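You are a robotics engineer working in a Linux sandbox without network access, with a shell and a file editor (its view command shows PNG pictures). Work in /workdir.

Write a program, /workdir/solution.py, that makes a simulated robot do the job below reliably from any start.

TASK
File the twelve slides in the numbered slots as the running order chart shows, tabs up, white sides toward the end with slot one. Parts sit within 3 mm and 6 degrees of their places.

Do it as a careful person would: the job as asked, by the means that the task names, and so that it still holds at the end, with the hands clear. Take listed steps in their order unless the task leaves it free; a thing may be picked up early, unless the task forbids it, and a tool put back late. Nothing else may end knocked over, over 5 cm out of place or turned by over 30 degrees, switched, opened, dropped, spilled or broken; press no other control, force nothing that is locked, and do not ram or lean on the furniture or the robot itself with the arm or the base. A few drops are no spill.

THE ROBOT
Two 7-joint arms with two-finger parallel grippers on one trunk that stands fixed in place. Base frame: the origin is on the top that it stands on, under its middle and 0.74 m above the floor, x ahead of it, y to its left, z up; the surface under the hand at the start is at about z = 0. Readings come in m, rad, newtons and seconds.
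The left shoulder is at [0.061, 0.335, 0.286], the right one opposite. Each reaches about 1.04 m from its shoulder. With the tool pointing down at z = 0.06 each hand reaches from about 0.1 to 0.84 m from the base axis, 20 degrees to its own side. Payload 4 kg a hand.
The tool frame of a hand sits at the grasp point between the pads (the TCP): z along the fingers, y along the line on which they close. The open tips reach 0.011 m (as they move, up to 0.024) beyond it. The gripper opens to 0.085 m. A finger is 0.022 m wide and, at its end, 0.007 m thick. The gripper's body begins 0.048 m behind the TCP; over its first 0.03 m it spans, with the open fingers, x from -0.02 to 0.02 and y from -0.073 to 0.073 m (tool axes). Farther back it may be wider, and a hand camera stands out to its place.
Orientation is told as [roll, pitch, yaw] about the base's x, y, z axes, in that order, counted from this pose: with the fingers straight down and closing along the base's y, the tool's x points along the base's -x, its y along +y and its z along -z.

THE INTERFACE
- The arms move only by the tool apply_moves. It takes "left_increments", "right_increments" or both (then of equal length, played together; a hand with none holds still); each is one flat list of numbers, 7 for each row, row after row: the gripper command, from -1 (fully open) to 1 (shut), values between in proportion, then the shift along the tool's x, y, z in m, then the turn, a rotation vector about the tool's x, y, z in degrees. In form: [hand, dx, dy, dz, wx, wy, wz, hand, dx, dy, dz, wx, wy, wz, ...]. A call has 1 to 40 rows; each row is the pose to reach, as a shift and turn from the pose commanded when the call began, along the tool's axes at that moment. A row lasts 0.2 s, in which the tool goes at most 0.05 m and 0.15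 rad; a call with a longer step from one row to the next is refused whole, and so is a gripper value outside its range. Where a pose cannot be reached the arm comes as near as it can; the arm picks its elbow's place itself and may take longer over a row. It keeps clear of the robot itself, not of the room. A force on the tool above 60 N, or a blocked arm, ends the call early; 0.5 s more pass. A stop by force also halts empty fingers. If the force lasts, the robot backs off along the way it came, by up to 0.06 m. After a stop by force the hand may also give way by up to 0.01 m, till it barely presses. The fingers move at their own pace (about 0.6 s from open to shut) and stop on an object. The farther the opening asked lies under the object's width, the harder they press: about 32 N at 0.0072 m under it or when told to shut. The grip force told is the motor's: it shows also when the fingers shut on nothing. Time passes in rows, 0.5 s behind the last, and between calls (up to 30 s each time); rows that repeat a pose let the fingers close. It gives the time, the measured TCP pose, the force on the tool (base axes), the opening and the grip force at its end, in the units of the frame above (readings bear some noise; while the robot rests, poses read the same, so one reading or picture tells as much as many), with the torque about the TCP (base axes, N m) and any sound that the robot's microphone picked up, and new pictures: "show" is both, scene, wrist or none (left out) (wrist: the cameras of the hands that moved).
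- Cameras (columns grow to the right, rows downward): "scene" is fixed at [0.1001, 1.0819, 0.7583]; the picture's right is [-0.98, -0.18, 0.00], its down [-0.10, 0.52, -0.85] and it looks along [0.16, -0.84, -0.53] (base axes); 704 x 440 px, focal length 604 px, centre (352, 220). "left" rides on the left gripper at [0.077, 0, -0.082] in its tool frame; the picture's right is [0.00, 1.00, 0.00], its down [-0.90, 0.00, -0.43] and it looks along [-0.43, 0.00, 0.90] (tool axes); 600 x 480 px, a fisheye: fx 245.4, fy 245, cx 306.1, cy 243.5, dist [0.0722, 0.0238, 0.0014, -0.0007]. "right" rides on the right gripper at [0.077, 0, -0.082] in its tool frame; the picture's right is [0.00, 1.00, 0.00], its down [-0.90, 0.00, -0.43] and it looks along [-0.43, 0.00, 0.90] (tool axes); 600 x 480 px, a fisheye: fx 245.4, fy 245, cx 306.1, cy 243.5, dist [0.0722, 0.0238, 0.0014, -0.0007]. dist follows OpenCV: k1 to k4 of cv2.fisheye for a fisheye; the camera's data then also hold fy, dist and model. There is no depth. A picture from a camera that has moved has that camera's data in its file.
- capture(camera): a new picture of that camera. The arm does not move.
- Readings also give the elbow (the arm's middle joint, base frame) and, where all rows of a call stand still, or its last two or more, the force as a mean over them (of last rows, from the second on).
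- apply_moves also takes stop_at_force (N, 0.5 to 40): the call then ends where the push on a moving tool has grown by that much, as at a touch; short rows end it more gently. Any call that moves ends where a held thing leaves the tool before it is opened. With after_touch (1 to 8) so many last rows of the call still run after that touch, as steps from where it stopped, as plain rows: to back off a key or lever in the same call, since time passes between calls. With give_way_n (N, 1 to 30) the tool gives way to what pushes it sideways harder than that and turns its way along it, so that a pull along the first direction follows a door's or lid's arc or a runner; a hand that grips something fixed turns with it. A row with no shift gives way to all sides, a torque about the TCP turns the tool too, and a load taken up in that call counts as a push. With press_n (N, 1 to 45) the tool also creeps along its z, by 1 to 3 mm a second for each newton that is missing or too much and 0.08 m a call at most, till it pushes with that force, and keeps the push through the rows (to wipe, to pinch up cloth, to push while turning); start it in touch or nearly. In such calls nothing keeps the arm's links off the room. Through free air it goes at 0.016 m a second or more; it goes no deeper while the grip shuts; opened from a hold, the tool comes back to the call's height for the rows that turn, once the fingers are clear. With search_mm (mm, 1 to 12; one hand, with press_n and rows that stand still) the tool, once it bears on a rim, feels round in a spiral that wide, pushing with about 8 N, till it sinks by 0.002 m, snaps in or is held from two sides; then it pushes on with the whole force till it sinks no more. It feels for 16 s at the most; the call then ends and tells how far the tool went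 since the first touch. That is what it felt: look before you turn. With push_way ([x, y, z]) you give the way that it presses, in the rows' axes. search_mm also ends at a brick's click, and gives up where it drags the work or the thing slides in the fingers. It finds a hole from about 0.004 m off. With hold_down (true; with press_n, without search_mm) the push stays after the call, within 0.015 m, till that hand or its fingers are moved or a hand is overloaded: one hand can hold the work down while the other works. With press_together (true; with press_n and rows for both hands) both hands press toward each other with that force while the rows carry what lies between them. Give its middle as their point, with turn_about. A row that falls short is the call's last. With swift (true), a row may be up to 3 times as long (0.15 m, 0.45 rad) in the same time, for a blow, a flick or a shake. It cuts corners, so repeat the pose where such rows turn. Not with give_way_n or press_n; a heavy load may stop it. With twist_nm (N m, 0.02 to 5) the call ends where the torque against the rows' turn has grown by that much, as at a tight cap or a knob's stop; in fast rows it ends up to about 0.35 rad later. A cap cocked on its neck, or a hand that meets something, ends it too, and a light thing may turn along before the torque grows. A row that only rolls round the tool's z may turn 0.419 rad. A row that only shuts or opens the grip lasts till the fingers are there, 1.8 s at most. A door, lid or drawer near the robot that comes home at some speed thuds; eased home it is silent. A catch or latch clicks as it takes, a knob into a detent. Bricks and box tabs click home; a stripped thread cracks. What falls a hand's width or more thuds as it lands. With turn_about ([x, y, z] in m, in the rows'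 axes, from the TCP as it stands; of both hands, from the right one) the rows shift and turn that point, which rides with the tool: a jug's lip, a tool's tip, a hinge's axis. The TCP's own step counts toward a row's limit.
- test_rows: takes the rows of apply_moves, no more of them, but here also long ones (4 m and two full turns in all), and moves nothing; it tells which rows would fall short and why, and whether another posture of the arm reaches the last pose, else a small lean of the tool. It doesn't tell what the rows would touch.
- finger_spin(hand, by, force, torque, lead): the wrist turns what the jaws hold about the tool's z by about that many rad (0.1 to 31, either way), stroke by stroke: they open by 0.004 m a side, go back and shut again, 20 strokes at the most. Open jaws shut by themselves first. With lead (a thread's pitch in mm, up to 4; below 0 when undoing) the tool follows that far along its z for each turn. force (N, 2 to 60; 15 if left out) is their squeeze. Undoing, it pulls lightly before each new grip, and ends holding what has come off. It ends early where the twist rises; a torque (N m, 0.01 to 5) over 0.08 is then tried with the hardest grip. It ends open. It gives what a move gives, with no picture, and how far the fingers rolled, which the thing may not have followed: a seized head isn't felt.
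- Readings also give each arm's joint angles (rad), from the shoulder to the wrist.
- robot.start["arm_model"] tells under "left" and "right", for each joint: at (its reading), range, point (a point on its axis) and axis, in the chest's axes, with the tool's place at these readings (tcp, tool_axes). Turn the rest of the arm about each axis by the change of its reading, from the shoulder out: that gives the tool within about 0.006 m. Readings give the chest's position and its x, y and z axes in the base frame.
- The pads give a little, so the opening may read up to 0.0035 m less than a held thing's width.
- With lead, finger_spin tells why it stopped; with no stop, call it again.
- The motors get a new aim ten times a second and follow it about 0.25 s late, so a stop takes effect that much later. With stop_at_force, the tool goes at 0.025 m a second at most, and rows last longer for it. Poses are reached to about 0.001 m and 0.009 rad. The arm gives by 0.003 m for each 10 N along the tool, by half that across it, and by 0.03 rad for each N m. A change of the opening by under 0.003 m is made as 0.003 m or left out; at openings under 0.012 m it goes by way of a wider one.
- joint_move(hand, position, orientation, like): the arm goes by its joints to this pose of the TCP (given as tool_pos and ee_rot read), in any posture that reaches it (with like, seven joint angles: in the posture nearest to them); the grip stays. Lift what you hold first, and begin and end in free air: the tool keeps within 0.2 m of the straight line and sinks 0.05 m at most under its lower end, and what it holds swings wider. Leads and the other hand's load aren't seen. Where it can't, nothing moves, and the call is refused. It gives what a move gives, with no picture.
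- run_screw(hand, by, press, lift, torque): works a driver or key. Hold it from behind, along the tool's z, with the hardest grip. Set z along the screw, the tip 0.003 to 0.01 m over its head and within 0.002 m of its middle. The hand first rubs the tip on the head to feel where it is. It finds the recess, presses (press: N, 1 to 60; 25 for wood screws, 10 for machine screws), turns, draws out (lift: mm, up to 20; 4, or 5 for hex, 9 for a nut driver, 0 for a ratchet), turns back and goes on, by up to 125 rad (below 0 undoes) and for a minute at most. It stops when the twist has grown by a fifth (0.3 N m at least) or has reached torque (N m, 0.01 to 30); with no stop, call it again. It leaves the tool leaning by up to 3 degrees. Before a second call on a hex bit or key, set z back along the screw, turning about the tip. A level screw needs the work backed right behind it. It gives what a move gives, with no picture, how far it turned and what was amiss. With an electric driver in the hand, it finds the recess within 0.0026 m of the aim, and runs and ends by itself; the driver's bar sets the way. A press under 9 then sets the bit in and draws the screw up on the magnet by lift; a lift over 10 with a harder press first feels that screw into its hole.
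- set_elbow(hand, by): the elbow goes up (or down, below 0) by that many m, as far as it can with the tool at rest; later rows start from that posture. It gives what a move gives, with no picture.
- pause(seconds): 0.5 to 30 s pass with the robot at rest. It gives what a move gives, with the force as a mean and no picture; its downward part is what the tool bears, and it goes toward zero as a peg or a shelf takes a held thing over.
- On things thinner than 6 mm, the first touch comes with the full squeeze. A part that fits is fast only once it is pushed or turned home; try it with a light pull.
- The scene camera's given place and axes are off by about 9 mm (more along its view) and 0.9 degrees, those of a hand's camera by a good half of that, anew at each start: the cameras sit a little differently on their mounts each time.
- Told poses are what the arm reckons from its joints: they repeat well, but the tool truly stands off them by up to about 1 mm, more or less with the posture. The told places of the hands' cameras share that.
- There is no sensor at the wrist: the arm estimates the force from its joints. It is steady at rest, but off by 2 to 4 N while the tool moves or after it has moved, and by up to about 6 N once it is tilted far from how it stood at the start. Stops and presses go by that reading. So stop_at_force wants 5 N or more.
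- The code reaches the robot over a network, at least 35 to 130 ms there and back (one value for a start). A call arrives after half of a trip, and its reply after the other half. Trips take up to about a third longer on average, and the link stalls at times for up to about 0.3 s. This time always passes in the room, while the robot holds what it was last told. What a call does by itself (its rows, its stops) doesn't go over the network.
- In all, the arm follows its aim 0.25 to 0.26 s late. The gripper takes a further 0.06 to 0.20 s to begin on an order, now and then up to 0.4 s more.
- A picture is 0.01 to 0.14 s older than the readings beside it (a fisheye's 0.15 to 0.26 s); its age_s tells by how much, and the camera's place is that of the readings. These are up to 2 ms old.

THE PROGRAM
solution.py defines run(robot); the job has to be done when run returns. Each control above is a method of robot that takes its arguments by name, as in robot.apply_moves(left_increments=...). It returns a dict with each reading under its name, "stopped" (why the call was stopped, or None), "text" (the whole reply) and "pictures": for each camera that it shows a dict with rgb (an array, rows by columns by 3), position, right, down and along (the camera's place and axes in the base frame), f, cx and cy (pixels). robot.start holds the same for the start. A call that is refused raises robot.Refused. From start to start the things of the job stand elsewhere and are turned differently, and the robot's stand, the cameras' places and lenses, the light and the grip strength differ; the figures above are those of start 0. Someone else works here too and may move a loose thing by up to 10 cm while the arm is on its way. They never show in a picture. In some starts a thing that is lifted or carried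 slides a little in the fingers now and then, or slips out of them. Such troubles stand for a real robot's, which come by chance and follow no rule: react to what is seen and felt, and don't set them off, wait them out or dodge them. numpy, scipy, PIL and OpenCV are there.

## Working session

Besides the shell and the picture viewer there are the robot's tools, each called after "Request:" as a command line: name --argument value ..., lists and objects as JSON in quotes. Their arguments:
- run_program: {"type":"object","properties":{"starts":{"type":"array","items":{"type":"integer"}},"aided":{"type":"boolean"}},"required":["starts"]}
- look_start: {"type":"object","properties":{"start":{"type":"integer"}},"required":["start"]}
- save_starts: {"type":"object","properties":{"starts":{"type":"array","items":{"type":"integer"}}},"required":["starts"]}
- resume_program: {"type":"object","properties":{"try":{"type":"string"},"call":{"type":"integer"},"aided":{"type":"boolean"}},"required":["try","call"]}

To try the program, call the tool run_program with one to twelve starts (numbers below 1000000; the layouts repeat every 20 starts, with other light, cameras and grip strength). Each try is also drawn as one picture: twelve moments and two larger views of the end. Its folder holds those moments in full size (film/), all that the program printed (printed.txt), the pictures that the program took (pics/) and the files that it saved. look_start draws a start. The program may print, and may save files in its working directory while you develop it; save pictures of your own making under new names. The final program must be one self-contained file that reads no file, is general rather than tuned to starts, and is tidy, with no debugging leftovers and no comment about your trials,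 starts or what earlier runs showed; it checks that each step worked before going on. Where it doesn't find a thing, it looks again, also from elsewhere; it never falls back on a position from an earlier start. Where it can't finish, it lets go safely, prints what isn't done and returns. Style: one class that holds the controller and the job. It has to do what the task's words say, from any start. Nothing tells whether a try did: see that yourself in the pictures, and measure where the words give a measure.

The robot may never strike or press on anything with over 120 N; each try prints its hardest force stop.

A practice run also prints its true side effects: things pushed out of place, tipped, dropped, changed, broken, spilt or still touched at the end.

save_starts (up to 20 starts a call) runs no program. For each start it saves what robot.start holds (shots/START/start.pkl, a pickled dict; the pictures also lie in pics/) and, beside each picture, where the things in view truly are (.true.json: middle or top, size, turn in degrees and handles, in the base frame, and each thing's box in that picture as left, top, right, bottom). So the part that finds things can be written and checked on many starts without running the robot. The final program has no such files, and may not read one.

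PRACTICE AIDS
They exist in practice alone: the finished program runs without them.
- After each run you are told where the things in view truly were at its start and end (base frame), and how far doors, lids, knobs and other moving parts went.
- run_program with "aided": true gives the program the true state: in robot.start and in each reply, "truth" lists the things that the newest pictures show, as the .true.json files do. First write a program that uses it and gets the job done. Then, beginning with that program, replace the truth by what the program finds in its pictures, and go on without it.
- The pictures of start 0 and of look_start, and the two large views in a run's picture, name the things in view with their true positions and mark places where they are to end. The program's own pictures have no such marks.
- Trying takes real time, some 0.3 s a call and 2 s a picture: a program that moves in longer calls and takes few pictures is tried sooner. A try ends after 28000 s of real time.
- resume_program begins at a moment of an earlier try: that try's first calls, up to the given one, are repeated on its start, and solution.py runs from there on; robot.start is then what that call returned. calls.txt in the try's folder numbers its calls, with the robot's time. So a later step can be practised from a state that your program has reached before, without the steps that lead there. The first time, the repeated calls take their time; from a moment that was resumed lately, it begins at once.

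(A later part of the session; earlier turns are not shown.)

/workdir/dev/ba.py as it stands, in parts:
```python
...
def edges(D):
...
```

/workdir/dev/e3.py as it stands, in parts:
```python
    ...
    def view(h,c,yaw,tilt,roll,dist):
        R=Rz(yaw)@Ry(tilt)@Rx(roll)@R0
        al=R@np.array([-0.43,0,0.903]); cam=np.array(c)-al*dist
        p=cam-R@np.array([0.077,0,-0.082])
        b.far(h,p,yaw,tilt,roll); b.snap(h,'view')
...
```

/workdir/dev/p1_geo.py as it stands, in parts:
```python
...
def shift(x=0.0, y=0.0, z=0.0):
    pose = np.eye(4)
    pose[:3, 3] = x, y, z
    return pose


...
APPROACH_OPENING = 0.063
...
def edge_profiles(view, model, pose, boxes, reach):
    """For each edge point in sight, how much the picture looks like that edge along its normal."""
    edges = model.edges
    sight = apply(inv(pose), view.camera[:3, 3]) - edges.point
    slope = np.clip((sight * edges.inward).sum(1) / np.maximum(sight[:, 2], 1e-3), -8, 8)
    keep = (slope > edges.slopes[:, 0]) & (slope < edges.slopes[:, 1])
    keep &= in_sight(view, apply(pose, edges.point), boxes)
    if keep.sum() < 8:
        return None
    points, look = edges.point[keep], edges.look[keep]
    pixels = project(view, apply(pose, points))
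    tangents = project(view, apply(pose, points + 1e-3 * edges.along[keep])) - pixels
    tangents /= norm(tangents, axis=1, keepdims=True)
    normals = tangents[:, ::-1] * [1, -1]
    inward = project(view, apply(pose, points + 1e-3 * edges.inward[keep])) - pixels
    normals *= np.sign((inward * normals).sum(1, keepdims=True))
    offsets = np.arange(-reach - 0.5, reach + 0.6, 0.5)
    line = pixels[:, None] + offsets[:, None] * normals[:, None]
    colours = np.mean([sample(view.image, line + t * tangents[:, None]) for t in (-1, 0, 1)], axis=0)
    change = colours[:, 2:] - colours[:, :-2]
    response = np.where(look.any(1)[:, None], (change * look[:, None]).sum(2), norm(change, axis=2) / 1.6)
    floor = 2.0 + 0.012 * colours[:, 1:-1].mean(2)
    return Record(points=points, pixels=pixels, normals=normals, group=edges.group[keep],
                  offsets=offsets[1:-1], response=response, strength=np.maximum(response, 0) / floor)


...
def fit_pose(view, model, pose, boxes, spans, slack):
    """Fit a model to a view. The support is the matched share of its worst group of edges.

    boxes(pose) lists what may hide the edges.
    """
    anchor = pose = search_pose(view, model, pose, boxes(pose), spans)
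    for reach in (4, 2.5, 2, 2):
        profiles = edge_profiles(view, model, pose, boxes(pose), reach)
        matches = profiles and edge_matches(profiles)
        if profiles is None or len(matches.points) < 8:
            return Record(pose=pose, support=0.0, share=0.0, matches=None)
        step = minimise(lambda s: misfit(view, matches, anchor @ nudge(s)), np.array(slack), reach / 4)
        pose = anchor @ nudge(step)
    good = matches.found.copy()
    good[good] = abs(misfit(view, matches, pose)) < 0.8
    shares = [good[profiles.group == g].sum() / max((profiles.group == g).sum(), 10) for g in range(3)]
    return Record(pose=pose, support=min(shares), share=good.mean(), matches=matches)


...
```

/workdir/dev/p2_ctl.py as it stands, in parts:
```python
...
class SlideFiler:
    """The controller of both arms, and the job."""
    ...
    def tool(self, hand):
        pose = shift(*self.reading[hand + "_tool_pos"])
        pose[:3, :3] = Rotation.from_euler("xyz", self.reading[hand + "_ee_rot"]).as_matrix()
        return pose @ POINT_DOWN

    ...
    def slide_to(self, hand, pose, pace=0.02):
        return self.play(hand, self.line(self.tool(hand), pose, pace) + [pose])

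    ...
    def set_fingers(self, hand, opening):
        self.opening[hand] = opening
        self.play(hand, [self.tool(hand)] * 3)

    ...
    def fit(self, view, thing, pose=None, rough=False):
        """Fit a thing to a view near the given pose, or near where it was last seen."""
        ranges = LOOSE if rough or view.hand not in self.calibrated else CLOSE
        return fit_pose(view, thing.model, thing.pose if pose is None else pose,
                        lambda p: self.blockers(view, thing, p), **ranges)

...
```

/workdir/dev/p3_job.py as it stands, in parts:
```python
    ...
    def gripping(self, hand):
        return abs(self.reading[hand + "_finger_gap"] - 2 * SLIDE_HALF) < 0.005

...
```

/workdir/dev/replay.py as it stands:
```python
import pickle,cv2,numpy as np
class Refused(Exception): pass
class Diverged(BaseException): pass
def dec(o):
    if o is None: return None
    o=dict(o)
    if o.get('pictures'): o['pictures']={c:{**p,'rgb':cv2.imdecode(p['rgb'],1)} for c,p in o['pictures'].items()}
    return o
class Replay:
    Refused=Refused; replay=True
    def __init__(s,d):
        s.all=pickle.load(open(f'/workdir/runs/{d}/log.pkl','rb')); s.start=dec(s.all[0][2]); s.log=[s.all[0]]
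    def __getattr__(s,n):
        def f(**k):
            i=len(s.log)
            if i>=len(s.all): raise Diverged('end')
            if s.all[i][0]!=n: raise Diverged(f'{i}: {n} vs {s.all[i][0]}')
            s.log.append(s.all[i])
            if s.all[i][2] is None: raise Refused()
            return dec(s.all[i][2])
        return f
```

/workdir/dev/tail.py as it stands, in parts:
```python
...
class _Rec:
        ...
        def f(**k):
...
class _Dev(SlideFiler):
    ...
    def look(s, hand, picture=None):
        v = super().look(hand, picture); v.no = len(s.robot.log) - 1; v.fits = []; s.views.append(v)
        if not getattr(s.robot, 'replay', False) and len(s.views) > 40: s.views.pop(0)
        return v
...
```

```bash
cd /workdir/dev && cat p2_ctl.py
```

```text
LOOSE = dict(spans=(0.014, 0.014, 0.009, 0, 0, 0.06), slack=(0.01, 0.01, 0.006, 0.015, 0.015, 0.05))
CLOSE = dict(spans=(0.007, 0.007, 0, 0, 0, 0.05), slack=(0.01, 0.01, 0.0008, 0.004, 0.004, 0.05))
IN_HAND = dict(spans=(0.002, 0, 0.002, 0, 0.04, 0), slack=(0.003, 0.0007, 0.003, 0.01, 0.06, 0.015))
IN_SLOT = dict(spans=(0.002, 0, 0, 0, 0, 0), slack=(0.002, 0.001, 0.002, 0.01, 0.03, 0.02))


class SlideFiler:
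    """The controller of both arms, and the job."""

    def __init__(self, robot):
        self.robot = robot
        self.reading = robot.start
        self.opening = {hand: FULL_OPENING for hand in HANDS}
        self.mount = {hand: np.eye(4) for hand in HANDS}    # the error of each camera's told place
        self.calibrated = set()
        self.arms = {hand: self.arm_geometry(hand) for hand in HANDS}
        self.body = MAST + [box(arm.shoulder * [1, 1, 0] - [0.05, 0.05, 0], arm.shoulder + [0.05, 0.05, 0.07])
                            for arm in self.arms.values()]
        self.parked = set()
        self.things, self.racks, self.slides = [], [], []
        self.file = self.chart = self.held = None

    def arm_geometry(self, hand):
        model = self.robot.start["arm_model"][hand]
        chest = np.array(self.robot.start["chest position"])
        points = np.array(model["point"]) + chest
        picture = self.robot.start["pictures"][hand]
        return Record(shoulder=np.r_[points[0, :2], points[1, 2]], side=np.sign(points[0, 1]),
                      hand_length=norm(points[5] - chest - model["tcp"]),
                      first_sense=np.sign(model["axis"][0][2]), last_sense=np.sign(model["axis"][6][2]),
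                      posture=np.array(model["at"]), camera=inv(self.tool(hand)) @ self.told_camera(picture))

    # ------------------------------------------------------------ moving

    def tool(self, hand):
        pose = shift(*self.reading[hand + "_tool_pos"])
        pose[:3, :3] = Rotation.from_euler("xyz", self.reading[hand + "_ee_rot"]).as_matrix()
        return pose @ POINT_DOWN

    def rows(self, hand, poses):
        start, grip = self.tool(hand), 1 - 2 * self.opening[hand] / FULL_OPENING
        steps = [step_between(start, pose) for pose in poses]
        for last, step in zip(steps, steps[1:]):
            if norm(step[3:] - last[3:]) > np.pi:       # count on past half a turn
                step[3:] *= 1 - 2 * np.pi / norm(step[3:])
        return {hand + "_increments": [float(v) for s in steps for v in (grip, *s[:3], *np.degrees(s[3:]))]}

    def play(self, hand, poses, **options):
        """Go through the poses, one to a row; false if the move was stopped."""
        self.parked.discard(hand)
        while poses:
            poses = self.line(self.tool(hand), poses[0], 0.048) + poses[1:]
            self.reading = self.robot.apply_moves(**self.rows(hand, poses[:40]), **options)
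            if self.reading["stopped"]:
                return False
            poses = poses[40:]
        return True

    @staticmethod
    def line(start, end, pace):
        step = step_between(start, end)
        count = int(max(norm(step[:3]) / pace, norm(step[3:]) / 0.145)) + 1
        return [start @ nudge(step * k / count) for k in range(1, count + 1)]

    def at(self, hand, pose, distance=0.005, angle=0.03):
        step = step_between(self.tool(hand), pose)
        return norm(step[:3]) < distance and norm(step[3:]) < angle

    def slide_to(self, hand, pose, pace=0.02):
        return self.play(hand, self.line(self.tool(hand), pose, pace) + [pose])

    def feel_to(self, hand, pose, pace=0.004):
        """Move slowly in a line; false if the hand touched something on the way."""
        return self.play(hand, self.line(self.tool(hand), pose, pace), stop_at_force=TOUCH_FORCE)

    def set_fingers(self, hand, opening):
        self.opening[hand] = opening
        self.play(hand, [self.tool(hand)] * 3)

    def polar(self, hand, pose):
        """A tool pose as the wrist's radius and bearing, the height, the swivel and two leans."""
        arm = self.arms[hand]
        wrist = apply(pose, -arm.hand_length * Z) - arm.shoulder
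        bearing = np.arctan2(wrist[1], wrist[0])
        level = pose @ POINT_DOWN
        pitch, roll = -np.arcsin(level[2, 0]), np.arctan2(level[2, 1], level[2, 2])
        return np.array([norm(wrist[:2]), bearing, pose[2, 3], wrap(heading(level) - bearing - np.pi), pitch, roll])

    def from_polar(self, hand, values):
        radius, bearing, height, swivel, pitch, roll = values
        arm = self.arms[hand]
        pose = turn(Z, swivel + bearing + np.pi) @ turn(Y, pitch) @ turn(X, roll) @ POINT_DOWN
        pose[:3, 3] = arm.shoulder + radius * np.array([np.cos(bearing), np.sin(bearing), 0])
        pose[:3, 3] += arm.hand_length * pose[:3, 2]
        pose[2, 3] = height
        return pose

    def stretch(self, hand, pose):
        arm = self.arms[hand]
        return norm(apply(pose, -arm.hand_length * Z) - arm.shoulder)

    def room(self, hand, poses, spheres):
        """How far the spheres, given in the tool frame, keep from everything known."""
        shoulder = self.arms[hand].shoulder
        boxes = self.body + [box(shoulder - [0.05, 0.05, 0], shoulder + [0.04, 0.05, 0.4]),
                             box([-2, -2, -1], [2, 2, 0])]
        for thing in self.things:
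            boxes = boxes + carried(thing.pose, thing.model.bulk)
        return clearance(np.array([apply(pose, spheres[:, :3]) for pose in poses]), spheres[:, 3], boxes)

    def attainable(self, hand, pose, margin=0.008):
        """Whether the arm can take the pose, with all but the fingers clear of everything."""
        _, bearing, _, swivel, _, _ = self.polar(hand, pose)
        return (WRIST_RANGE[0] < self.stretch(hand, pose) < WRIST_RANGE[1] and abs(swivel) < MAX_SWIVEL
                and abs(bearing) < rad(125) and self.room(hand, [pose], HAND_SPHERES) > margin)

    def route(self, hand, start, end, load=None):
        """Poses that lead up from start, round the arm's base and down to end, or None.

        load is the pose in the tool frame of a slide that the hand carries.
        """
        spheres = [HAND_SPHERES, FINGER_SPHERES]
        if load is not None:
            spheres.append(np.c_[apply(load, SLIDE_SPHERES[:, :3]), SLIDE_SPHERES[:, 3]])
        spheres = np.vstack(spheres)
        for lift, (inward, upward) in product((0, -0.025, 0.05), ((0, 0), (0.06, 0.02), (0, 0.08), (-0.06, 0.04),
                                                                  (0.12, 0.1), (0, 0.2), (0.2, 0.2))):
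            tops = [shift(z=max(TRAVEL_HEIGHT + lift - pose[2, 3], 0)) @ pose for pose in (start, end)]
            a, b = (self.polar(hand, pose) for pose in tops)
            if self.at(hand, start):
                wound = self.arms[hand].last_sense * self.reading[hand + "_joint angles"][6]
                a[3] = wound + wrap(a[3] - wound)
            bulge = np.array([-inward, 0, upward, 0, 0, 0])
            coarse = [self.from_polar(hand, a + (b - a) * u + bulge * np.sin(np.pi * u))
                      for u in np.linspace(0, 1, 17)]
            stretches = [self.stretch(hand, pose) for pose in coarse[1:]]
            if min(stretches) < WRIST_RANGE[0] or max(stretches) > WRIST_RANGE[1] + 0.005:
                continue
            if self.room(hand, coarse[1:], spheres) < min(0.015, self.room(hand, tops, spheres) - 0.003):
                continue
            steps = np.array([step_between(p, q) for p, q in zip(coarse, coarse[1:])])
            count = int(16 * max(norm(steps[:, :3], axis=1).max() / 0.042, norm(steps[:, 3:], axis=1).max() / 0.135)) + 1
            swing = [self.from_polar(hand, a + (b - a) * u + bulge * np.sin(np.pi * u))
                     for u in np.linspace(0, 1, count + 1)[1:]]
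            return self.line(start, tops[0], 0.03) + swing + self.line(tops[1], end, 0.02)
        return None

    def rehearse(self, hand, poses):
        """Whether the arm, from its present posture, would follow all the poses."""
        picks = np.unique(np.linspace(0, len(poses) - 1, 40).round().astype(int))
        try:
            reply = self.robot.test_rows(**self.rows(hand, [poses[k] for k in picks]))
        except self.robot.Refused:
            return False
        return "short" not in reply["text"]

    def travel(self, hand, pose):
        """Take the hand through free air to the pose; true if it got there."""
        load = self.held.pose if self.held and self.held.hand == hand else None
        path = self.route(hand, self.tool(hand), pose, load)
        return path is not None and self.play(hand, path + [pose]) and self.at(hand, pose)

    def park(self, hand):
        """Take a hand out to its own side, and untwist its arm there if need be."""
        if hand in self.parked:
            return
        arm = self.arms[hand]
        bearing = arm.side * rad(65)
        pose = self.from_polar(hand, [0.40, bearing, 0.26, 0, 0, 0])
        arrived = self.travel(hand, pose)
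        joints = self.reading[hand + "_joint angles"]
        if not arrived or joints[1] < 0 or max(abs(joints[2]), abs(joints[4])) > 1.5:
            if self.tool(hand)[2, 3] < 0.25:
                self.slide_to(hand, shift(z=0.26 - self.tool(hand)[2, 3]) @ self.tool(hand))
            like = [arm.first_sense * bearing, 0.3, -0.2, 1.7, 0.05, 1.2, 0.0]
            angles = Rotation.from_matrix((pose @ POINT_DOWN)[:3, :3]).as_euler("xyz")
            try:
                self.reading = self.robot.joint_move(hand=hand, position=pose[:3, 3].tolist(),
                                                     orientation=angles.tolist(), like=like)
            except self.robot.Refused:
                print(f"The {hand} arm could not be parked.")
        self.parked.add(hand)

    def call_up(self, hand):
        """Leave the table to one hand."""
        self.park(HANDS[1 - HANDS.index(hand)])

    # ------------------------------------------------------------ seeing

    @staticmethod
    def told_camera(picture):
        pose = shift(*picture["position"])
        pose[:3, :3] = Rotation.from_matrix(np.array([picture[k] for k in ("right", "down", "along")]).T).as_matrix()
        return pose

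    def look(self, hand, picture=None):
        picture = picture or self.robot.capture(camera=hand)["pictures"][hand]
        tool, told = self.tool(hand), self.told_camera(picture)
        return Record(hand=hand, tool=tool, told=told, camera=told @ self.mount[hand],
                      image=cv2.GaussianBlur(np.asarray(picture["rgb"], np.float32), (0, 0), 0.6),
                      focal=np.array([picture["f"], picture["fy"]]), distortion=np.array(picture["dist"]),
                      centre=np.array([picture["cx"], picture["cy"]]),
                      boxes=carried(tool, gripper_boxes(self.reading[hand + "_finger_gap"])))

    def blockers(self, view, moved=None, pose=None, without=None):
        """The boxes that can hide something in a view, with the thing `moved` put at pose."""
        boxes = list(self.body)
        for thing in self.things + ([moved] if moved and not any(moved is t for t in self.things) else []):
            place = pose if thing is moved else thing.pose
            boxes += carried(place, thing.model.solids)
            for slot, slide in thing.content.items():
                if slide is not without:
                    boxes += carried(place @ thing.model.slots[slot], [SLIDE_BOX])
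        if self.held and self.held.hand == view.hand and self.held.slide is not without:
            boxes += carried(view.tool @ self.held.pose, [SLIDE_BOX])
        return boxes

    def fit(self, view, thing, pose=None, rough=False):
        """Fit a thing to a view near the given pose, or near where it was last seen."""
        ranges = LOOSE if rough or view.hand not in self.calibrated else CLOSE
        return fit_pose(view, thing.model, thing.pose if pose is None else pose,
                        lambda p: self.blockers(view, thing, p), **ranges)

    def find(self, views, thing, area, accept=lambda pose: True):
        """Search the views for a thing; true if it was found, which sets its pose."""
        others = [t for t in self.things if t is not thing]
        boxes = self.body + [b for t in others for b in carried(t.pose, t.model.solids)]
        best = None
        for pose in filter(accept, coarse_poses(views, thing.model, area, boxes, 5)):
            if any(norm(pose[:2, 3] - t.pose[:2, 3]) < 0.07 for t in others):
                continue
            for view in sorted(views, key=lambda v: norm(v.camera[:2, 3] - pose[:2, 3]))[:2]:
                fit = self.fit(view, thing, pose, rough=True)
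                if fit.support > 0.4 and (best is None or fit.support + fit.share > best.support + best.share):
                    best = fit
        if best is None or best.share < 0.6:
            return False
        thing.pose = on_table(best.pose)
        return True

    def viewpoints(self, hand, target, offset, yaw):
        """Tool poses that show the target, best first, with the camera near target + offset."""
        arm = self.arms[hand]
        outward = (target - arm.shoulder) * [1, 1, 0]
        outward /= norm(outward)
        options = product((0, 0.04, 0.08, 0.14), (0, 0.04, -0.04, 0.09, -0.09, -0.18), (0, 25, -25, 50, -50, 90, -90),
                          (10, 25, -5), (0, 15, -15, 30, -30))
        for up, out, spin, pitch, roll in sorted(options, key=lambda o: 12 * o[0] + 14 * abs(o[1]) + abs(o[2]) / 50
                                                 + abs(o[3] - 10) / 40 + abs(o[4]) / 40):
            pose = turn(Z, yaw + rad(spin)) @ turn(Y, rad(pitch)) @ turn(X, rad(roll)) @ POINT_DOWN
            pose[:3, 3] = target + offset + up * Z + out * outward - apply(pose, arm.camera[:3, 3])
            across, down, ahead = apply(inv(pose @ arm.camera), target)
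            if (abs(across) < 0.45 * ahead and -0.5 * ahead < down < 0.02 * ahead and pose[2, 3] > 0.115
                    and abs(self.polar(hand, pose)[3]) < rad(140) and self.stretch(hand, pose) > 0.29
                    and self.attainable(hand, pose, 0.025)
                    and self.room(hand, [pose], FINGER_SPHERES + [0, 0, 0.04 * bool(self.held), 0]) > 0.02):
                yield pose

    def view_of(self, hand, target, offset, yaw):
        """Go and take a picture of the target; None if the hand has no way to see it."""
        for _, pose in zip(range(5), self.viewpoints(hand, np.array(target), np.array(offset), yaw)):
            path = self.route(hand, self.tool(hand), pose, self.held and self.held.pose)
            if path and self.rehearse(hand, path):
                self.play(hand, path + [pose])
                return self.look(hand)
        return None

    def nearest_hands(self, point):
        """The hands, the one first for which the point lies better."""
        return sorted(HANDS, key=lambda hand: abs(norm((point - self.arms[hand].shoulder)[:2]) - 0.36))

    def outward_yaw(self, hand, point):
        """The tool's yaw that has the last joint in the middle of its range over the point."""
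        away = point - self.arms[hand].shoulder
        return np.arctan2(away[1], away[0]) + np.pi

    def relocate(self, thing, hand):
        """Find a thing again that is no longer where it was, looking from more than one side."""
        x, y = thing.pose[:2, 3]
        facing = heading(thing.pose)
        print(f"The {thing.model.name} is not where it was; looking for it.")
        for height, spin, radius in ((0.28, 0, 0.15), (0.36, 1.2, 0.2), (0.36, -1.2, 0.3)):
            target = np.array([x, y, 0.03])
            view = self.view_of(hand, target, height * Z, self.outward_yaw(hand, target) + spin)
            if view and self.find([view], thing, (x - radius, x + radius, y - radius, y + radius),
                                  lambda pose: thing is self.file or abs(wrap(heading(pose) - facing)) < np.pi / 2):
                return True
        return False

    # ------------------------------------------------------------ the survey

    def find_everything(self):
        """Find the chart, the racks and the file from high above the table."""
        views = [self.look(hand, self.robot.start["pictures"][hand]) for hand in HANDS]
        table = (0.0, 0.62, -0.6, 0.6)
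        self.find_chart(views)
        for ahead, aside, spin in ((0.33, 0.22, 180), (0.36, 0.15, 90), (0.25, 0.38, 140)):
            for hand in HANDS:
                side = self.arms[hand].side
                pose = shift(ahead, side * aside, 0.33) @ turn(Z, side * rad(spin)) @ turn(Y, rad(5)) @ POINT_DOWN
                if spin < 180:
                    self.call_up(hand)
                self.slide_to(hand, shift(z=max(0.3 - self.tool(hand)[2, 3], 0)) @ self.tool(hand))
                self.travel(hand, pose)
                views.append(self.look(hand))
            self.find_chart(views)
            while len(self.racks) < 2:
                rack = Record(model=RACK, pose=None, content={})
                for slot in range(len(RACK.slots)):
                    rack.content[slot] = Record(holder=rack, slot=slot, facing=np.eye(4), number=None)
                if not self.find(views[2:], rack, table):
                    break
                self.racks.append(rack)
                self.things.append(rack)
            file = Record(model=FILE, pose=None, content={})
            if self.file is None and self.find(views[2:], file, table):
                self.file = file
                self.things.append(file)
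            if len(self.things) == 4:
                return
        raise RuntimeError("the chart, the two racks and the file were not all found")

    def find_chart(self, views):
        chart = Record(model=CHART, pose=None, content={})
        if self.chart is None and self.find(views, chart, (0.25, 0.75, -0.45, 0.45)):
            self.chart = chart
            self.things.append(chart)

    def study_rack(self, hand, rack):
        """Look at a rack from all round; the views calibrate the camera and show the slides."""
        side = self.arms[hand].side
        for _ in range(3):
            sightings = []
            for spin, offset in ((180, [0.10, 0, 0.19]), (180 + 80 * side, [0, 0.03 * side, 0.28]),
                                 (180 + 100 * side, [-0.10, 0.02 * side, 0.18]),
                                 (180 - 85 * side, [-0.10, -0.03 * side, 0.18]), (180 - 100 * side, [0.03, -0.03 * side, 0.15])):
                view = self.view_of(hand, apply(rack.pose, 0.03 * Z), rack.pose[:3, :3] @ offset,
                                    heading(rack.pose) + rad(spin))
                fit = view and self.fit(view, rack, rough=True)
                if fit and fit.share > 0.6:
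                    sightings.append((view, fit))
            if len(sightings) >= 3 and self.calibrate(hand, rack, sightings):
                return [view for view, _ in sightings]
            if not self.relocate(rack, hand):
                break
        raise RuntimeError(f"the {hand} camera could not be calibrated")

    def calibrate(self, hand, thing, sightings):
        """Solve for the camera's mount and the thing's place; true if all the views agree."""
        def unpack(values):
            pose = thing.pose @ shift(*values[6:8]) @ turn(Z, values[8])
            cameras = [shift(*sway) @ view.told @ nudge(values[:6])
                       for sway, (view, _) in zip(values[9:].reshape(-1, 3), sightings)]
            return pose, cameras

        def residuals(values):
            pose, cameras = unpack(values)
            return np.concatenate([misfit(view, fit.matches, pose, camera)
                                   for camera, (view, fit) in zip(cameras, sightings)])

        slack = np.r_[[0.005] * 3, [0.012] * 3, 0.02, 0.02, 0.1, [0.0004] * 3 * len(sightings)]
        values = minimise(residuals, slack, 1.0)
        if np.median(abs(residuals(values))) > 0.35 or abs(values[9:]).max() > 0.002:
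            return False
        thing.pose = unpack(values)[0]
        self.mount[hand] = nudge(values[:6])
        self.calibrated.add(hand)
        for camera, (view, _) in zip(unpack(values)[1], sightings):
            view.camera = camera
        return True
```

```bash
cd /workdir/dev && cat p3_job.py; cat tail.py; cat mk.sh
```

```text
    def study_slides(self, hand, rack, views):
        """Note the appearance of each slide in a rack, and which way its white side faces."""
        def sights_of(slide):
            paper = apply(rack.pose, [mark[:3] for mark in RACK.marks if mark[4] > 0])
            sights = [slide_appearance(view, self.blockers(view, without=slide), self.place(slide), paper)
                      for view in views]
            return sorted(filter(None, sights), key=lambda seen: seen.size)

        for slide in rack.content.values():
            for offset in ([0.09, 0, 0.16], [0.12, 0, 0.2], [-0.1, 0, 0.16]):
                if any(seen.size > 22 for seen in sights_of(slide)):
                    break
                view = self.view_of(hand, self.place(slide)[:3, 3], rack.pose[:3, :3] @ offset, heading(rack.pose) + np.pi)
                if view and self.confirm(view, rack):
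                    views.append(view)
            sights = sights_of(slide)
            if not sights:
                raise RuntimeError("a slide in a rack could not be seen")
            frames = {-1: 0.6, 1: 0.35} | {seen.side: seen.frame for seen in sights if seen.size > 15}
            slide.appearance = blend(sights)
            slide.facing = turn(Z, np.pi * (frames[1] > frames[-1]))

    def read_chart(self):
        """The appearance of the chart's pictures in the running order."""
        sights = [[] for _ in CELLS]
        by_column = sorted(range(len(CELLS)), key=lambda k: CELLS[k][1])
        for attempt, k in product(range(4), by_column):
            if sights[k]:
                continue
            target = apply(self.chart.pose @ BOARD, CELLS[k] * [0, 0.6, 0.85])
            hand = self.nearest_hands(target)[attempt // 3]
            self.call_up(hand)
            view = self.view_of(hand, target, self.chart.pose[:3, :3] @ [-0.16, 0, 0.2 + 0.03 * attempt],
                                heading(self.chart.pose) + self.arms[hand].side * rad(90))
            if view and self.confirm(view, self.chart):
                for seen, cell in zip(sights, CELLS):
                    seen += filter(None, [cell_appearance(view, [], self.chart.pose, cell)])
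        if not all(sights):
            raise RuntimeError("the chart could not be read")
        return [blend(seen) for seen in sights]

    def survey(self):
        """Find the things, calibrate both cameras, and give each slide its number from the chart."""
        self.find_everything()
        self.racks.sort(key=lambda rack: -rack.pose[1, 3])
        for hand, rack in zip(HANDS, self.racks):
            self.call_up(hand)
            self.study_slides(hand, rack, self.study_rack(hand, rack))
        cells = self.read_chart()
        slides = [slide for rack in self.racks for slide in rack.content.values()]
        costs = np.array([[unlikeness(slide.appearance, cell) for slide in slides] for cell in cells])
        self.slides = [slides[k] for k in linear_sum_assignment(costs)[1]]
        for number, slide in enumerate(self.slides):
            slide.number = number

    # ------------------------------------------------------------ handling slides

    @staticmethod
    def seat(holder, slot):
        return holder.pose @ holder.model.slots[slot]

    def place(self, slide):
        return self.seat(slide.holder, slide.slot) @ slide.facing

    def confirm(self, view, thing):
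        """Update a thing's place from a view; false if it had to be looked for elsewhere."""
        fit = self.fit(view, thing)
        if fit.support < 0.5 or fit.share < 0.75:
            fit = self.fit(view, thing, rough=True)
        if fit.support < 0.5 or fit.share < 0.75:
            if not self.relocate(thing, view.hand):
                raise RuntimeError(f"the {thing.model.name} could not be found again")
            return False
        thing.pose = shift(z=fit.pose[2, 3]) @ on_table(fit.pose)
        return True

    def fit_slide(self, view, slide, pose, ranges):
        white = bool(apply(inv(pose), view.camera[:3, 3])[0] < 0)
        boxes = self.blockers(view, without=slide)
        return fit_pose(view, SLIDE[white], pose, lambda _: boxes, **ranges)

    def gripping(self, hand):
        return abs(self.reading[hand + "_finger_gap"] - 2 * SLIDE_HALF) < 0.005

    def measure_hold(self, view):
        """Update the slide's pose in the fingers from a view; false if it can't be made out."""
        slide, pose = self.held.slide, view.tool @ self.held.pose
        best = self.fit_slide(view, slide, pose, IN_HAND)
        if best.share < 0.86:
            grip = shift(z=0.019)
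            for swing, along, down in product(np.linspace(-0.36, 0.36, 7), (-0.004, 0, 0.004), (0, 0.005, 0.01)):
                slipped = pose @ grip @ turn(Y, swing) @ inv(grip) @ shift(along, 0, -down)
                fit = self.fit_slide(view, slide, slipped, IN_HAND)
                if fit.share > best.share + 0.04:
                    best = fit
        if best.share > 0.6:
            self.held.pose = inv(view.tool) @ best.pose
        return best.share > 0.6

    def grasps(self, source, target):
        """The hands and grasps that can take a slide from one pose to the other, best first."""
        options = []
        for hand, white_side, lean in product(HANDS, (True, False), rad([0, 10, -10, 19, -19, 28, -28])):
            grasp = grasp_on_slide(white_side, lean)
            poses = [shift(z=lift) @ pose @ grasp for pose in (source, target) for lift in (0, HOVER)]
            if all(self.attainable(hand, pose) for pose in poses):
                cost = abs(lean) / rad(8) + (hand in self.parked) + 0.3 * (not white_side)
                for pose in poses[::2]:
                    cost += max(abs(self.polar(hand, pose)[3]) - rad(120), 0) / rad(15)
                    cost += max(abs(self.stretch(hand, pose) - np.mean(WRIST_RANGE)) - 0.19, 0) / 0.015
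                    cost += max(0.025 - self.room(hand, [pose], HAND_SPHERES), 0) / 0.01
                options.append((cost, hand, grasp))
        return [option[1:] for option in sorted(options, key=lambda option: option[0])]

    def destinations(self, slide):
        """Where a slide may go: its own slot, else a free one from which it can be taken on."""
        yield self.file, slide.number
        spares = [(self.file, 15), (self.file, 13)] + list(product(self.racks, range(len(RACK.slots))))
        for holder, slot in spares:
            if slot not in holder.content and self.grasps(self.seat(holder, slot), self.seat(self.file, slide.number)):
                yield holder, slot

    def plan(self, slide):
        """A hand and grasp with which the arm follows the whole way to a destination."""
        source = self.place(slide)
        for holder, slot in self.destinations(slide):
            target = self.seat(holder, slot)
            for hand, grasp in self.grasps(source, target):
                self.call_up(hand)
                pick, put = source @ grasp, target @ grasp
                there = self.route(hand, self.tool(hand), pick)
                across = self.route(hand, pick, put, inv(grasp))
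                if there and across and self.rehearse(hand, there + across):
                    return hand, grasp
        raise RuntimeError(f"no way was found to take slide {slide.number + 1} to its slot")

    def fetch(self, slide, hand, grasp):
        """Take a slide out of its slot by its side edges."""
        def aim(height):
            return shift(z=height) @ self.place(slide) @ grasp

        self.opening[hand] = APPROACH_OPENING
        if not self.travel(hand, aim(HOVER)) or not self.confirm(self.look(hand), slide.holder):
            return
        if norm(aim(HOVER)[:3, 3] - self.tool(hand)[:3, 3]) > 0.004:
            self.slide_to(hand, aim(HOVER))
        if self.feel_to(hand, aim(0.03), 0.005) and self.feel_to(hand, aim(0.016)) and self.feel_to(hand, aim(0)):
            self.set_fingers(hand, HOLD_OPENING)
            if self.gripping(hand):
                self.held = Record(slide=slide, hand=hand, pose=inv(self.tool(hand)) @ self.place(slide))
                del slide.holder.content[slide.slot]
                depth, slide.holder = slide.holder.model.depth, None
                self.slide_to(hand, shift(z=depth + 0.004) @ self.tool(hand), 0.005)
            else:
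                self.set_fingers(hand, APPROACH_OPENING)
        self.slide_to(hand, shift(z=0.04) @ self.tool(hand))
        if self.held:
            self.measure_hold(self.look(hand))

    def deliver(self):
        """Put the held slide into the first destination that the arm can reach with it."""
        hand, slide = self.held.hand, self.held.slide
        for holder, slot in self.destinations(slide):
            put = self.seat(holder, slot) @ inv(self.held.pose)
            path = self.attainable(hand, put, 0.003) and self.route(hand, self.tool(hand), put, self.held.pose)
            if path and self.rehearse(hand, path):
                return self.insert(holder, slot)
        raise RuntimeError(f"slide {slide.number + 1} could not be taken to any slot")

    def insert(self, holder, slot):
        """Lower the held slide into a slot by sight and feel, and let go once it is well in."""
        hand, slide, depth = self.held.hand, self.held.slide, holder.model.depth

        def aim(height):
            return shift(z=height) @ self.seat(holder, slot) @ inv(self.held.pose)

        def sighted():
            view = self.look(hand)
            return self.gripping(hand) and self.measure_hold(view) and self.confirm(view, holder)

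        if not self.travel(hand, aim(HOVER)) or not sighted():
            return
        self.slide_to(hand, aim(HOVER - 0.004))
        if self.feel_to(hand, aim(depth + 0.008)) and sighted():
            if self.feel_to(hand, aim(depth + 0.005)) and self.feel_to(hand, aim(depth + 0.002)):
                self.feel_to(hand, aim(0.0015), 0.003)
        short = self.tool(hand)[2, 3] - aim(0)[2, 3]
        if short < depth / 2 and self.gripping(hand):
            self.look(hand)
            self.set_fingers(hand, RELEASE_OPENING)
            self.held, holder.content[slot] = None, slide
            slide.holder, slide.slot, slide.facing = holder, slot, np.eye(4)
        self.slide_to(hand, shift(z=0.02) @ self.tool(hand), 0.005)
        self.slide_to(hand, shift(z=max(HOVER - 0.02 - short, 0)) @ self.tool(hand))
        if not self.held:
            view = self.look(hand)
            self.confirm(view, holder)
            self.fit_slide(view, slide, self.place(slide), IN_SLOT)

    def filed(self, slide):
        return slide.holder is self.file and slide.slot == slide.number

    def file_slide(self, slide):
        for _ in range(10):
            if self.held and not self.gripping(self.held.hand):
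                raise RuntimeError("lost")
            if self.held:
                self.deliver()
            elif self.filed(slide):
                return
            else:
                self.fetch(slide, *self.plan(slide))
        raise RuntimeError(f"slide {slide.number + 1} would not go into its slot")

    def run(self):
        try:
            self.survey()
            for slide in self.slides:
                self.file_slide(slide)
        finally:
            for hand in HANDS:
                self.park(hand)


def run(robot):
    SlideFiler(robot).run()


# ---- development recorder
import pickle as _pk, time as _tm, traceback as _tb
class _Rec:
    def __init__(s, r):
        s.r = r; s.Refused = r.Refused; s.start = r.start; s.log = [('start', None, s.strip(r.start))]
    def strip(s, o):
        o = dict(o)
        if o.get('pictures'):
            o['pictures'] = {c: {**p, 'rgb': cv2.imencode('.png', np.asarray(p['rgb']))[1]} for c, p in o['pictures'].items()}
        return o
    def __getattr__(s, n):
        def f(**k):
            try: o = getattr(s.r, n)(**k)
            except s.Refused as e:
                print('   REFUSED', n, str(e)[:200]); s.log.append((n, k, None)); raise
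            s.log.append((n, k, s.strip(o)))
            if n == 'test_rows' and 'short' in o['text']: print('   test:', o['text'][:230])
            if n == 'joint_move': print('   joint_move', k['hand'])
            if o.get('stopped'): print('   [%d] stop:' % (len(s.log) - 1), o['stopped'][:110])
            if n == 'apply_moves' and any(w in o['text'] for w in ('sound', 'thud', 'click', 'heard')): print('   SOUND', [l for l in o['text'].split('\n') if any(w in l for w in ('sound', 'thud', 'click', 'heard'))])
            return o
        return f
_fit_pose = fit_pose
def fit_pose(view, model, pose, *a, **k):
    f = _fit_pose(view, model, pose, *a, **k)
    d = step_between(pose, f.pose)
    if _VERB: print('   fit #%s %s sup %.2f sh %.2f n %d d %s %s' % (getattr(view, 'no', '?'), model.name, f.support, f.share, len(f.matches.points) if f.matches else 0, np.round(d[:3] * 1000, 1), np.round(np.degrees(d[3:]), 1)))
    if hasattr(view, 'fits'): view.fits.append((model, f))
    return f
_VERB = True
class _Dev(SlideFiler):
    views = []
    def look(s, hand, picture=None):
        v = super().look(hand, picture); v.no = len(s.robot.log) - 1; v.fits = []; s.views.append(v)
        if not getattr(s.robot, 'replay', False) and len(s.views) > 40: s.views.pop(0)
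        return v
    def calibrate(s, hand, thing, sightings):
        ok = super().calibrate(hand, thing, sightings); d = step_between(np.eye(4), s.mount[hand])
        print('  CAL', hand, ok, len(sightings), np.round(d[:3] * 1000, 1), np.round(np.degrees(d[3:]), 2), np.round(thing.pose[:2, 3], 4), round(np.degrees(heading(thing.pose)) - 90, 1)); return ok
    def survey(s):
        global _VERB
        _VERB = False; super().survey(); _VERB = True
        print('  ORDER', [(s.racks[1] is k.holder) * 6 + k.slot for k in s.slides], 'OK' if [(s.racks[1] is k.holder) * 6 + k.slot for k in s.slides] == [7, 0, 10, 4, 2, 11, 3, 9, 1, 8, 5, 6] else 'DIFFERENT', 'flipped', [k.number for k in s.slides if k.facing[0, 0] < 0])
    def measure_hold(s, view):
        global _VERB
        p = s.held.pose; n = len(view.fits); _VERB = False; ok = super().measure_hold(view); _VERB = True; d = step_between(p, s.held.pose)
        print('   hold #%d ok %d sh %.2f best %.2f d %s %s' % (view.no, ok, view.fits[n][1].share, max(f.share for m, f in view.fits[n:]), np.round(d[:3] * 1000, 1), np.round(np.degrees(d[3:]), 1))); return ok
    def plan(s, slide):
        hand, g = super().plan(slide)
        print('SLIDE', slide.number + 1, 'call', len(s.robot.log), hand, 'white' if g[0, 0] < 0 else 'dark', 'lean', round(np.degrees(np.arcsin(g[0, 2]))), 't', round(s.reading['time'])); return hand, g
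    def insert(s, holder, slot):
        print('  insert', holder.model.name, slot + 1, 'call', len(s.robot.log)); return super().insert(holder, slot)
def run(robot):
    r = _Rec(robot); t = _tm.process_time()
    try:
        j = _Dev(r); j.run()
    except Exception: print(_tb.format_exc())
    finally:
        print('  cpu', round(_tm.process_time() - t, 1), 'calls', len(r.log)); _pk.dump(r.log, open('log.pkl', 'wb'))
        print(' ' * 2500)
#!/bin/bash
cd /workdir/dev; cat p1_geo.py p2_ctl.py p3_job.py > core.py
if [ "$1" = final ]; then cp core.py ../solution.py; else cat core.py tail.py $1 > ../solution.py; fi
cat core.py tail.py > devsol.py; python3 -m py_compile ../solution.py; rm -rf ../__pycache__
```

View /workdir/start0/pics/000_scene.png

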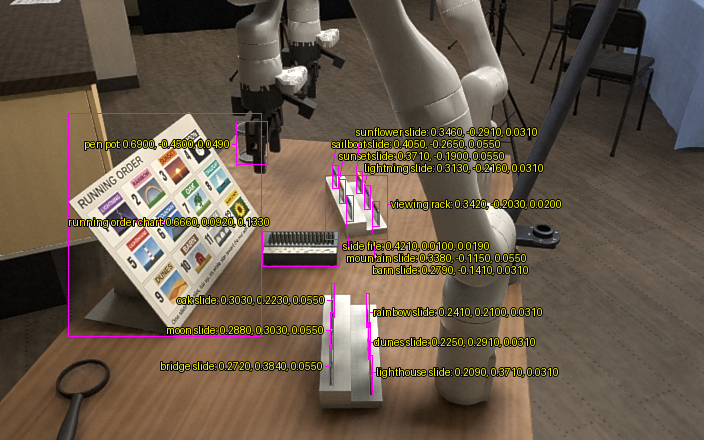

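```bash
cd /workdir && ls runs | tail -20; ls runs/010_start5 runs/010_start5/film; cat dev/show.py dev/rp.py dev/lay.py; grep -c . runs/010_start5/printed.txt; grep "fit #.*file" runs/010_start*/printed.txt | awk '{print $6}' | sort -n | uniq -c | head -40
```

```text
002_start1
003_start1
004_start10
005_start16
006_start0
007_start0
007_start2
008_start0
008_start11
008_start15
008_start3
008_start5
008_start8
009_start3
010_start0
010_start1
010_start4
010_start5
runs/010_start5:
calls.txt
film
film.png
log.pkl
pics
printed.txt
solution.py

runs/010_start5/film:
00_0s.png
01_17s.png
02_34s.png
03_52s.png
04_70s.png
05_86s.png
06_105s.png
07_122s.png
08_137s.png
09_154s.png
10_170s.png
11_185s.png
import sys,numpy as np,cv2
from rp import *; from mont import mont
import devsol as S
def draw(v,calls,K=3,crop=(130,70,480,400)):
    im=cv2.resize(v.rgb[crop[1]:crop[3],crop[0]:crop[2],::-1],None,fx=K,fy=K,interpolation=cv2.INTER_CUBIC)
    for c in calls:
        M=dict(file=S.FILE,rack=S.RACK,chart=S.CHART,slide=S.SLIDE[c['white']])[c['name']]; f=c['fit']
        p=S.edge_profiles(v,M,f.pose,c['boxes'],2)
        if p is None: continue
        m=S.edge_matches(p); g=m.found.copy(); g[g]=abs(m.offset)<0.8
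        for q,ok in zip(p.pixels,g): cv2.circle(im,tuple(((q-crop[:2]+.5)*K-.5).round().astype(int)),2 if K>2 else 1,(0,255,0) if ok else (0,0,255),-1)
    cv2.putText(im,str(v.no),(5,20),0,0.7,(0,255,255),2); return im
if __name__=='__main__':
    V=load(sys.argv[1]); ims=[]; full=sys.argv[2]=='full'
    for n in map(int,sys.argv[2+full:]):
        v=prep(V[n]); calls=list({c['name']:c for c in getattr(v,'calls',[])}.values())
        ims.append(draw(v,calls,1,(0,0,600,480)) if full else draw(v,calls))
    mont(ims,3,'/tmp/m.png',1 if full else 0.6)
# replay a run with its own program; cache views with their fits
import sys,os,pickle,io,contextlib,importlib.util,numpy as np,cv2
from replay import *
def load(d):
    c=f'/tmp/rp_{d}.pkl'
    if os.path.exists(c): return pickle.load(open(c,'rb'))
    sp=importlib.util.spec_from_file_location('m',f'/workdir/runs/{d}/solution.py'); S=importlib.util.module_from_spec(sp); sys.dont_write_bytecode=True; sp.loader.exec_module(S)
    r=Replay(d); f0=S.fit_pose
    def fp(view,model,pose,boxes,**k):
        f=f0(view,model,pose,boxes,**k); view.calls=getattr(view,'calls',[])+[dict(name=model.name,white=model is S.SLIDE[True],pose0=pose,boxes=boxes(f.pose),fit=f,k=k)]; return f
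    S.fit_pose=fp
    with contextlib.redirect_stdout(io.StringIO()):
        j=S._Dev(r)
        try: j.run()
        except (Diverged,Exception) as e: print(repr(e),file=sys.stderr)
    V={}
    for v in j.views:
        v.fits=None; e=r.all[v.no][2]; v.truth=e.get('truth'); v.png=e['pictures'][v.hand]['rgb']; v.image=None; V[v.no]=v
    pickle.dump(V,open(c,'wb')); return V
def prep(v):
    v.rgb=cv2.imdecode(v.png,1); v.image=cv2.GaussianBlur(np.asarray(v.rgb,np.float32),(0,0),0.6); return v
import json,numpy as np
ORDER='lightning rainbow sunset moon lighthouse mountain oak sailboat dunes barn bridge sunflower'.split()
def layout(s):
    T={}
    for c in ['scene','left','right']:
        for t in json.load(open(f'/workdir/shots/{s%20}/pics/000_{c}.true.json'))['things']: T[t['name']]=t
    return T
109
     10 0.00
      7 0.03
      3 0.05
      2 0.06
      3 0.07
      6 0.20
     10 0.30
      1 0.31
      1 0.32
      2 0.40
      1 0.60
      2 0.70
      1 0.80
      5 0.90
      2 0.91
      1 0.93
      1 0.94
      4 0.95
      3 0.97
      2 0.98
    104 1.00
```

```bash
cd /workdir/dev && python3 - <<'E'
import re
s=open('p1_geo.py').read()
s=s.replace('''    return Record(points=points, pixels=pixels, normals=normals, group=edges.group[keep],
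                  offsets=offsets[1:-1], response=response, strength=np.maximum(response, 0) / floor)''','''    return Record(points=points, pixels=pixels, normals=normals, group=edges.group[keep],
                  crosswise=abs(edges.along[keep, 1]) > 0.5, offsets=offsets[1:-1], response=response,
                  strength=np.maximum(response, 0) / floor)''')
s=s.replace('''    """Fit a model to a view. The support is the matched share of its worst group of edges.

    boxes(pose) lists what may hide the edges.
    """''','''    """Fit a model to a view; boxes(pose) lists what may hide the edges.

    The fit tells the matched share of all the edges, of the worst group (support), and of
    the worse of the two directions in which the edges run (pinned).
    """''')
s=s.replace("return Record(pose=pose, support=0.0, share=0.0, matches=None)","return Record(pose=pose, support=0.0, pinned=0.0, share=0.0, matches=None)")
s=s.replace('''    shares = [good[profiles.group == g].sum() / max((profiles.group == g).sum(), 10) for g in range(3)]
    return Record(pose=pose, support=min(shares), share=good.mean(), matches=matches)''','''
    def worst(*parts):
        return min(good[part].sum() / max(part.sum(), 10) for part in parts)

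    return Record(pose=pose, share=good.mean(), support=worst(*(profiles.group == g for g in range(3))),
                  pinned=worst(profiles.crosswise, ~profiles.crosswise), matches=matches)''')
open('p1_geo.py','w').write(s)
s=open('p3_job.py').read()
s=s.replace("fit.support < 0.5 or fit.share < 0.75","fit.pinned < 0.55 or fit.share < 0.75")
open('p3_job.py','w').write(s)
s=open('tail.py').read()
s=s.replace("sup %.2f sh","pin %.2f sh").replace("model.name, f.support,","model.name, f.pinned,")
open('tail.py','w').write(s)
open('x_skip.py','w').write('''
_fs = SlideFiler.file_slide
def _skip(s, slide):
    try: _fs(s, slide)
    except RuntimeError as e:
        print('FAIL', slide.number + 1, e, 'call', len(s.robot.log))
        if s.held and s.gripping(s.held.hand): raise
        if s.held:
            hand = s.held.hand; s.held = None; s.set_fingers(hand, APPROACH_OPENING)
            s.slide_to(hand, shift(z=max(0.25 - s.tool(hand)[2, 3], 0)) @ s.tool(hand)); s.look(hand)
SlideFiler.file_slide = _skip
''')
E
./mk.sh x_skip.py
```

```text
(no output)
```

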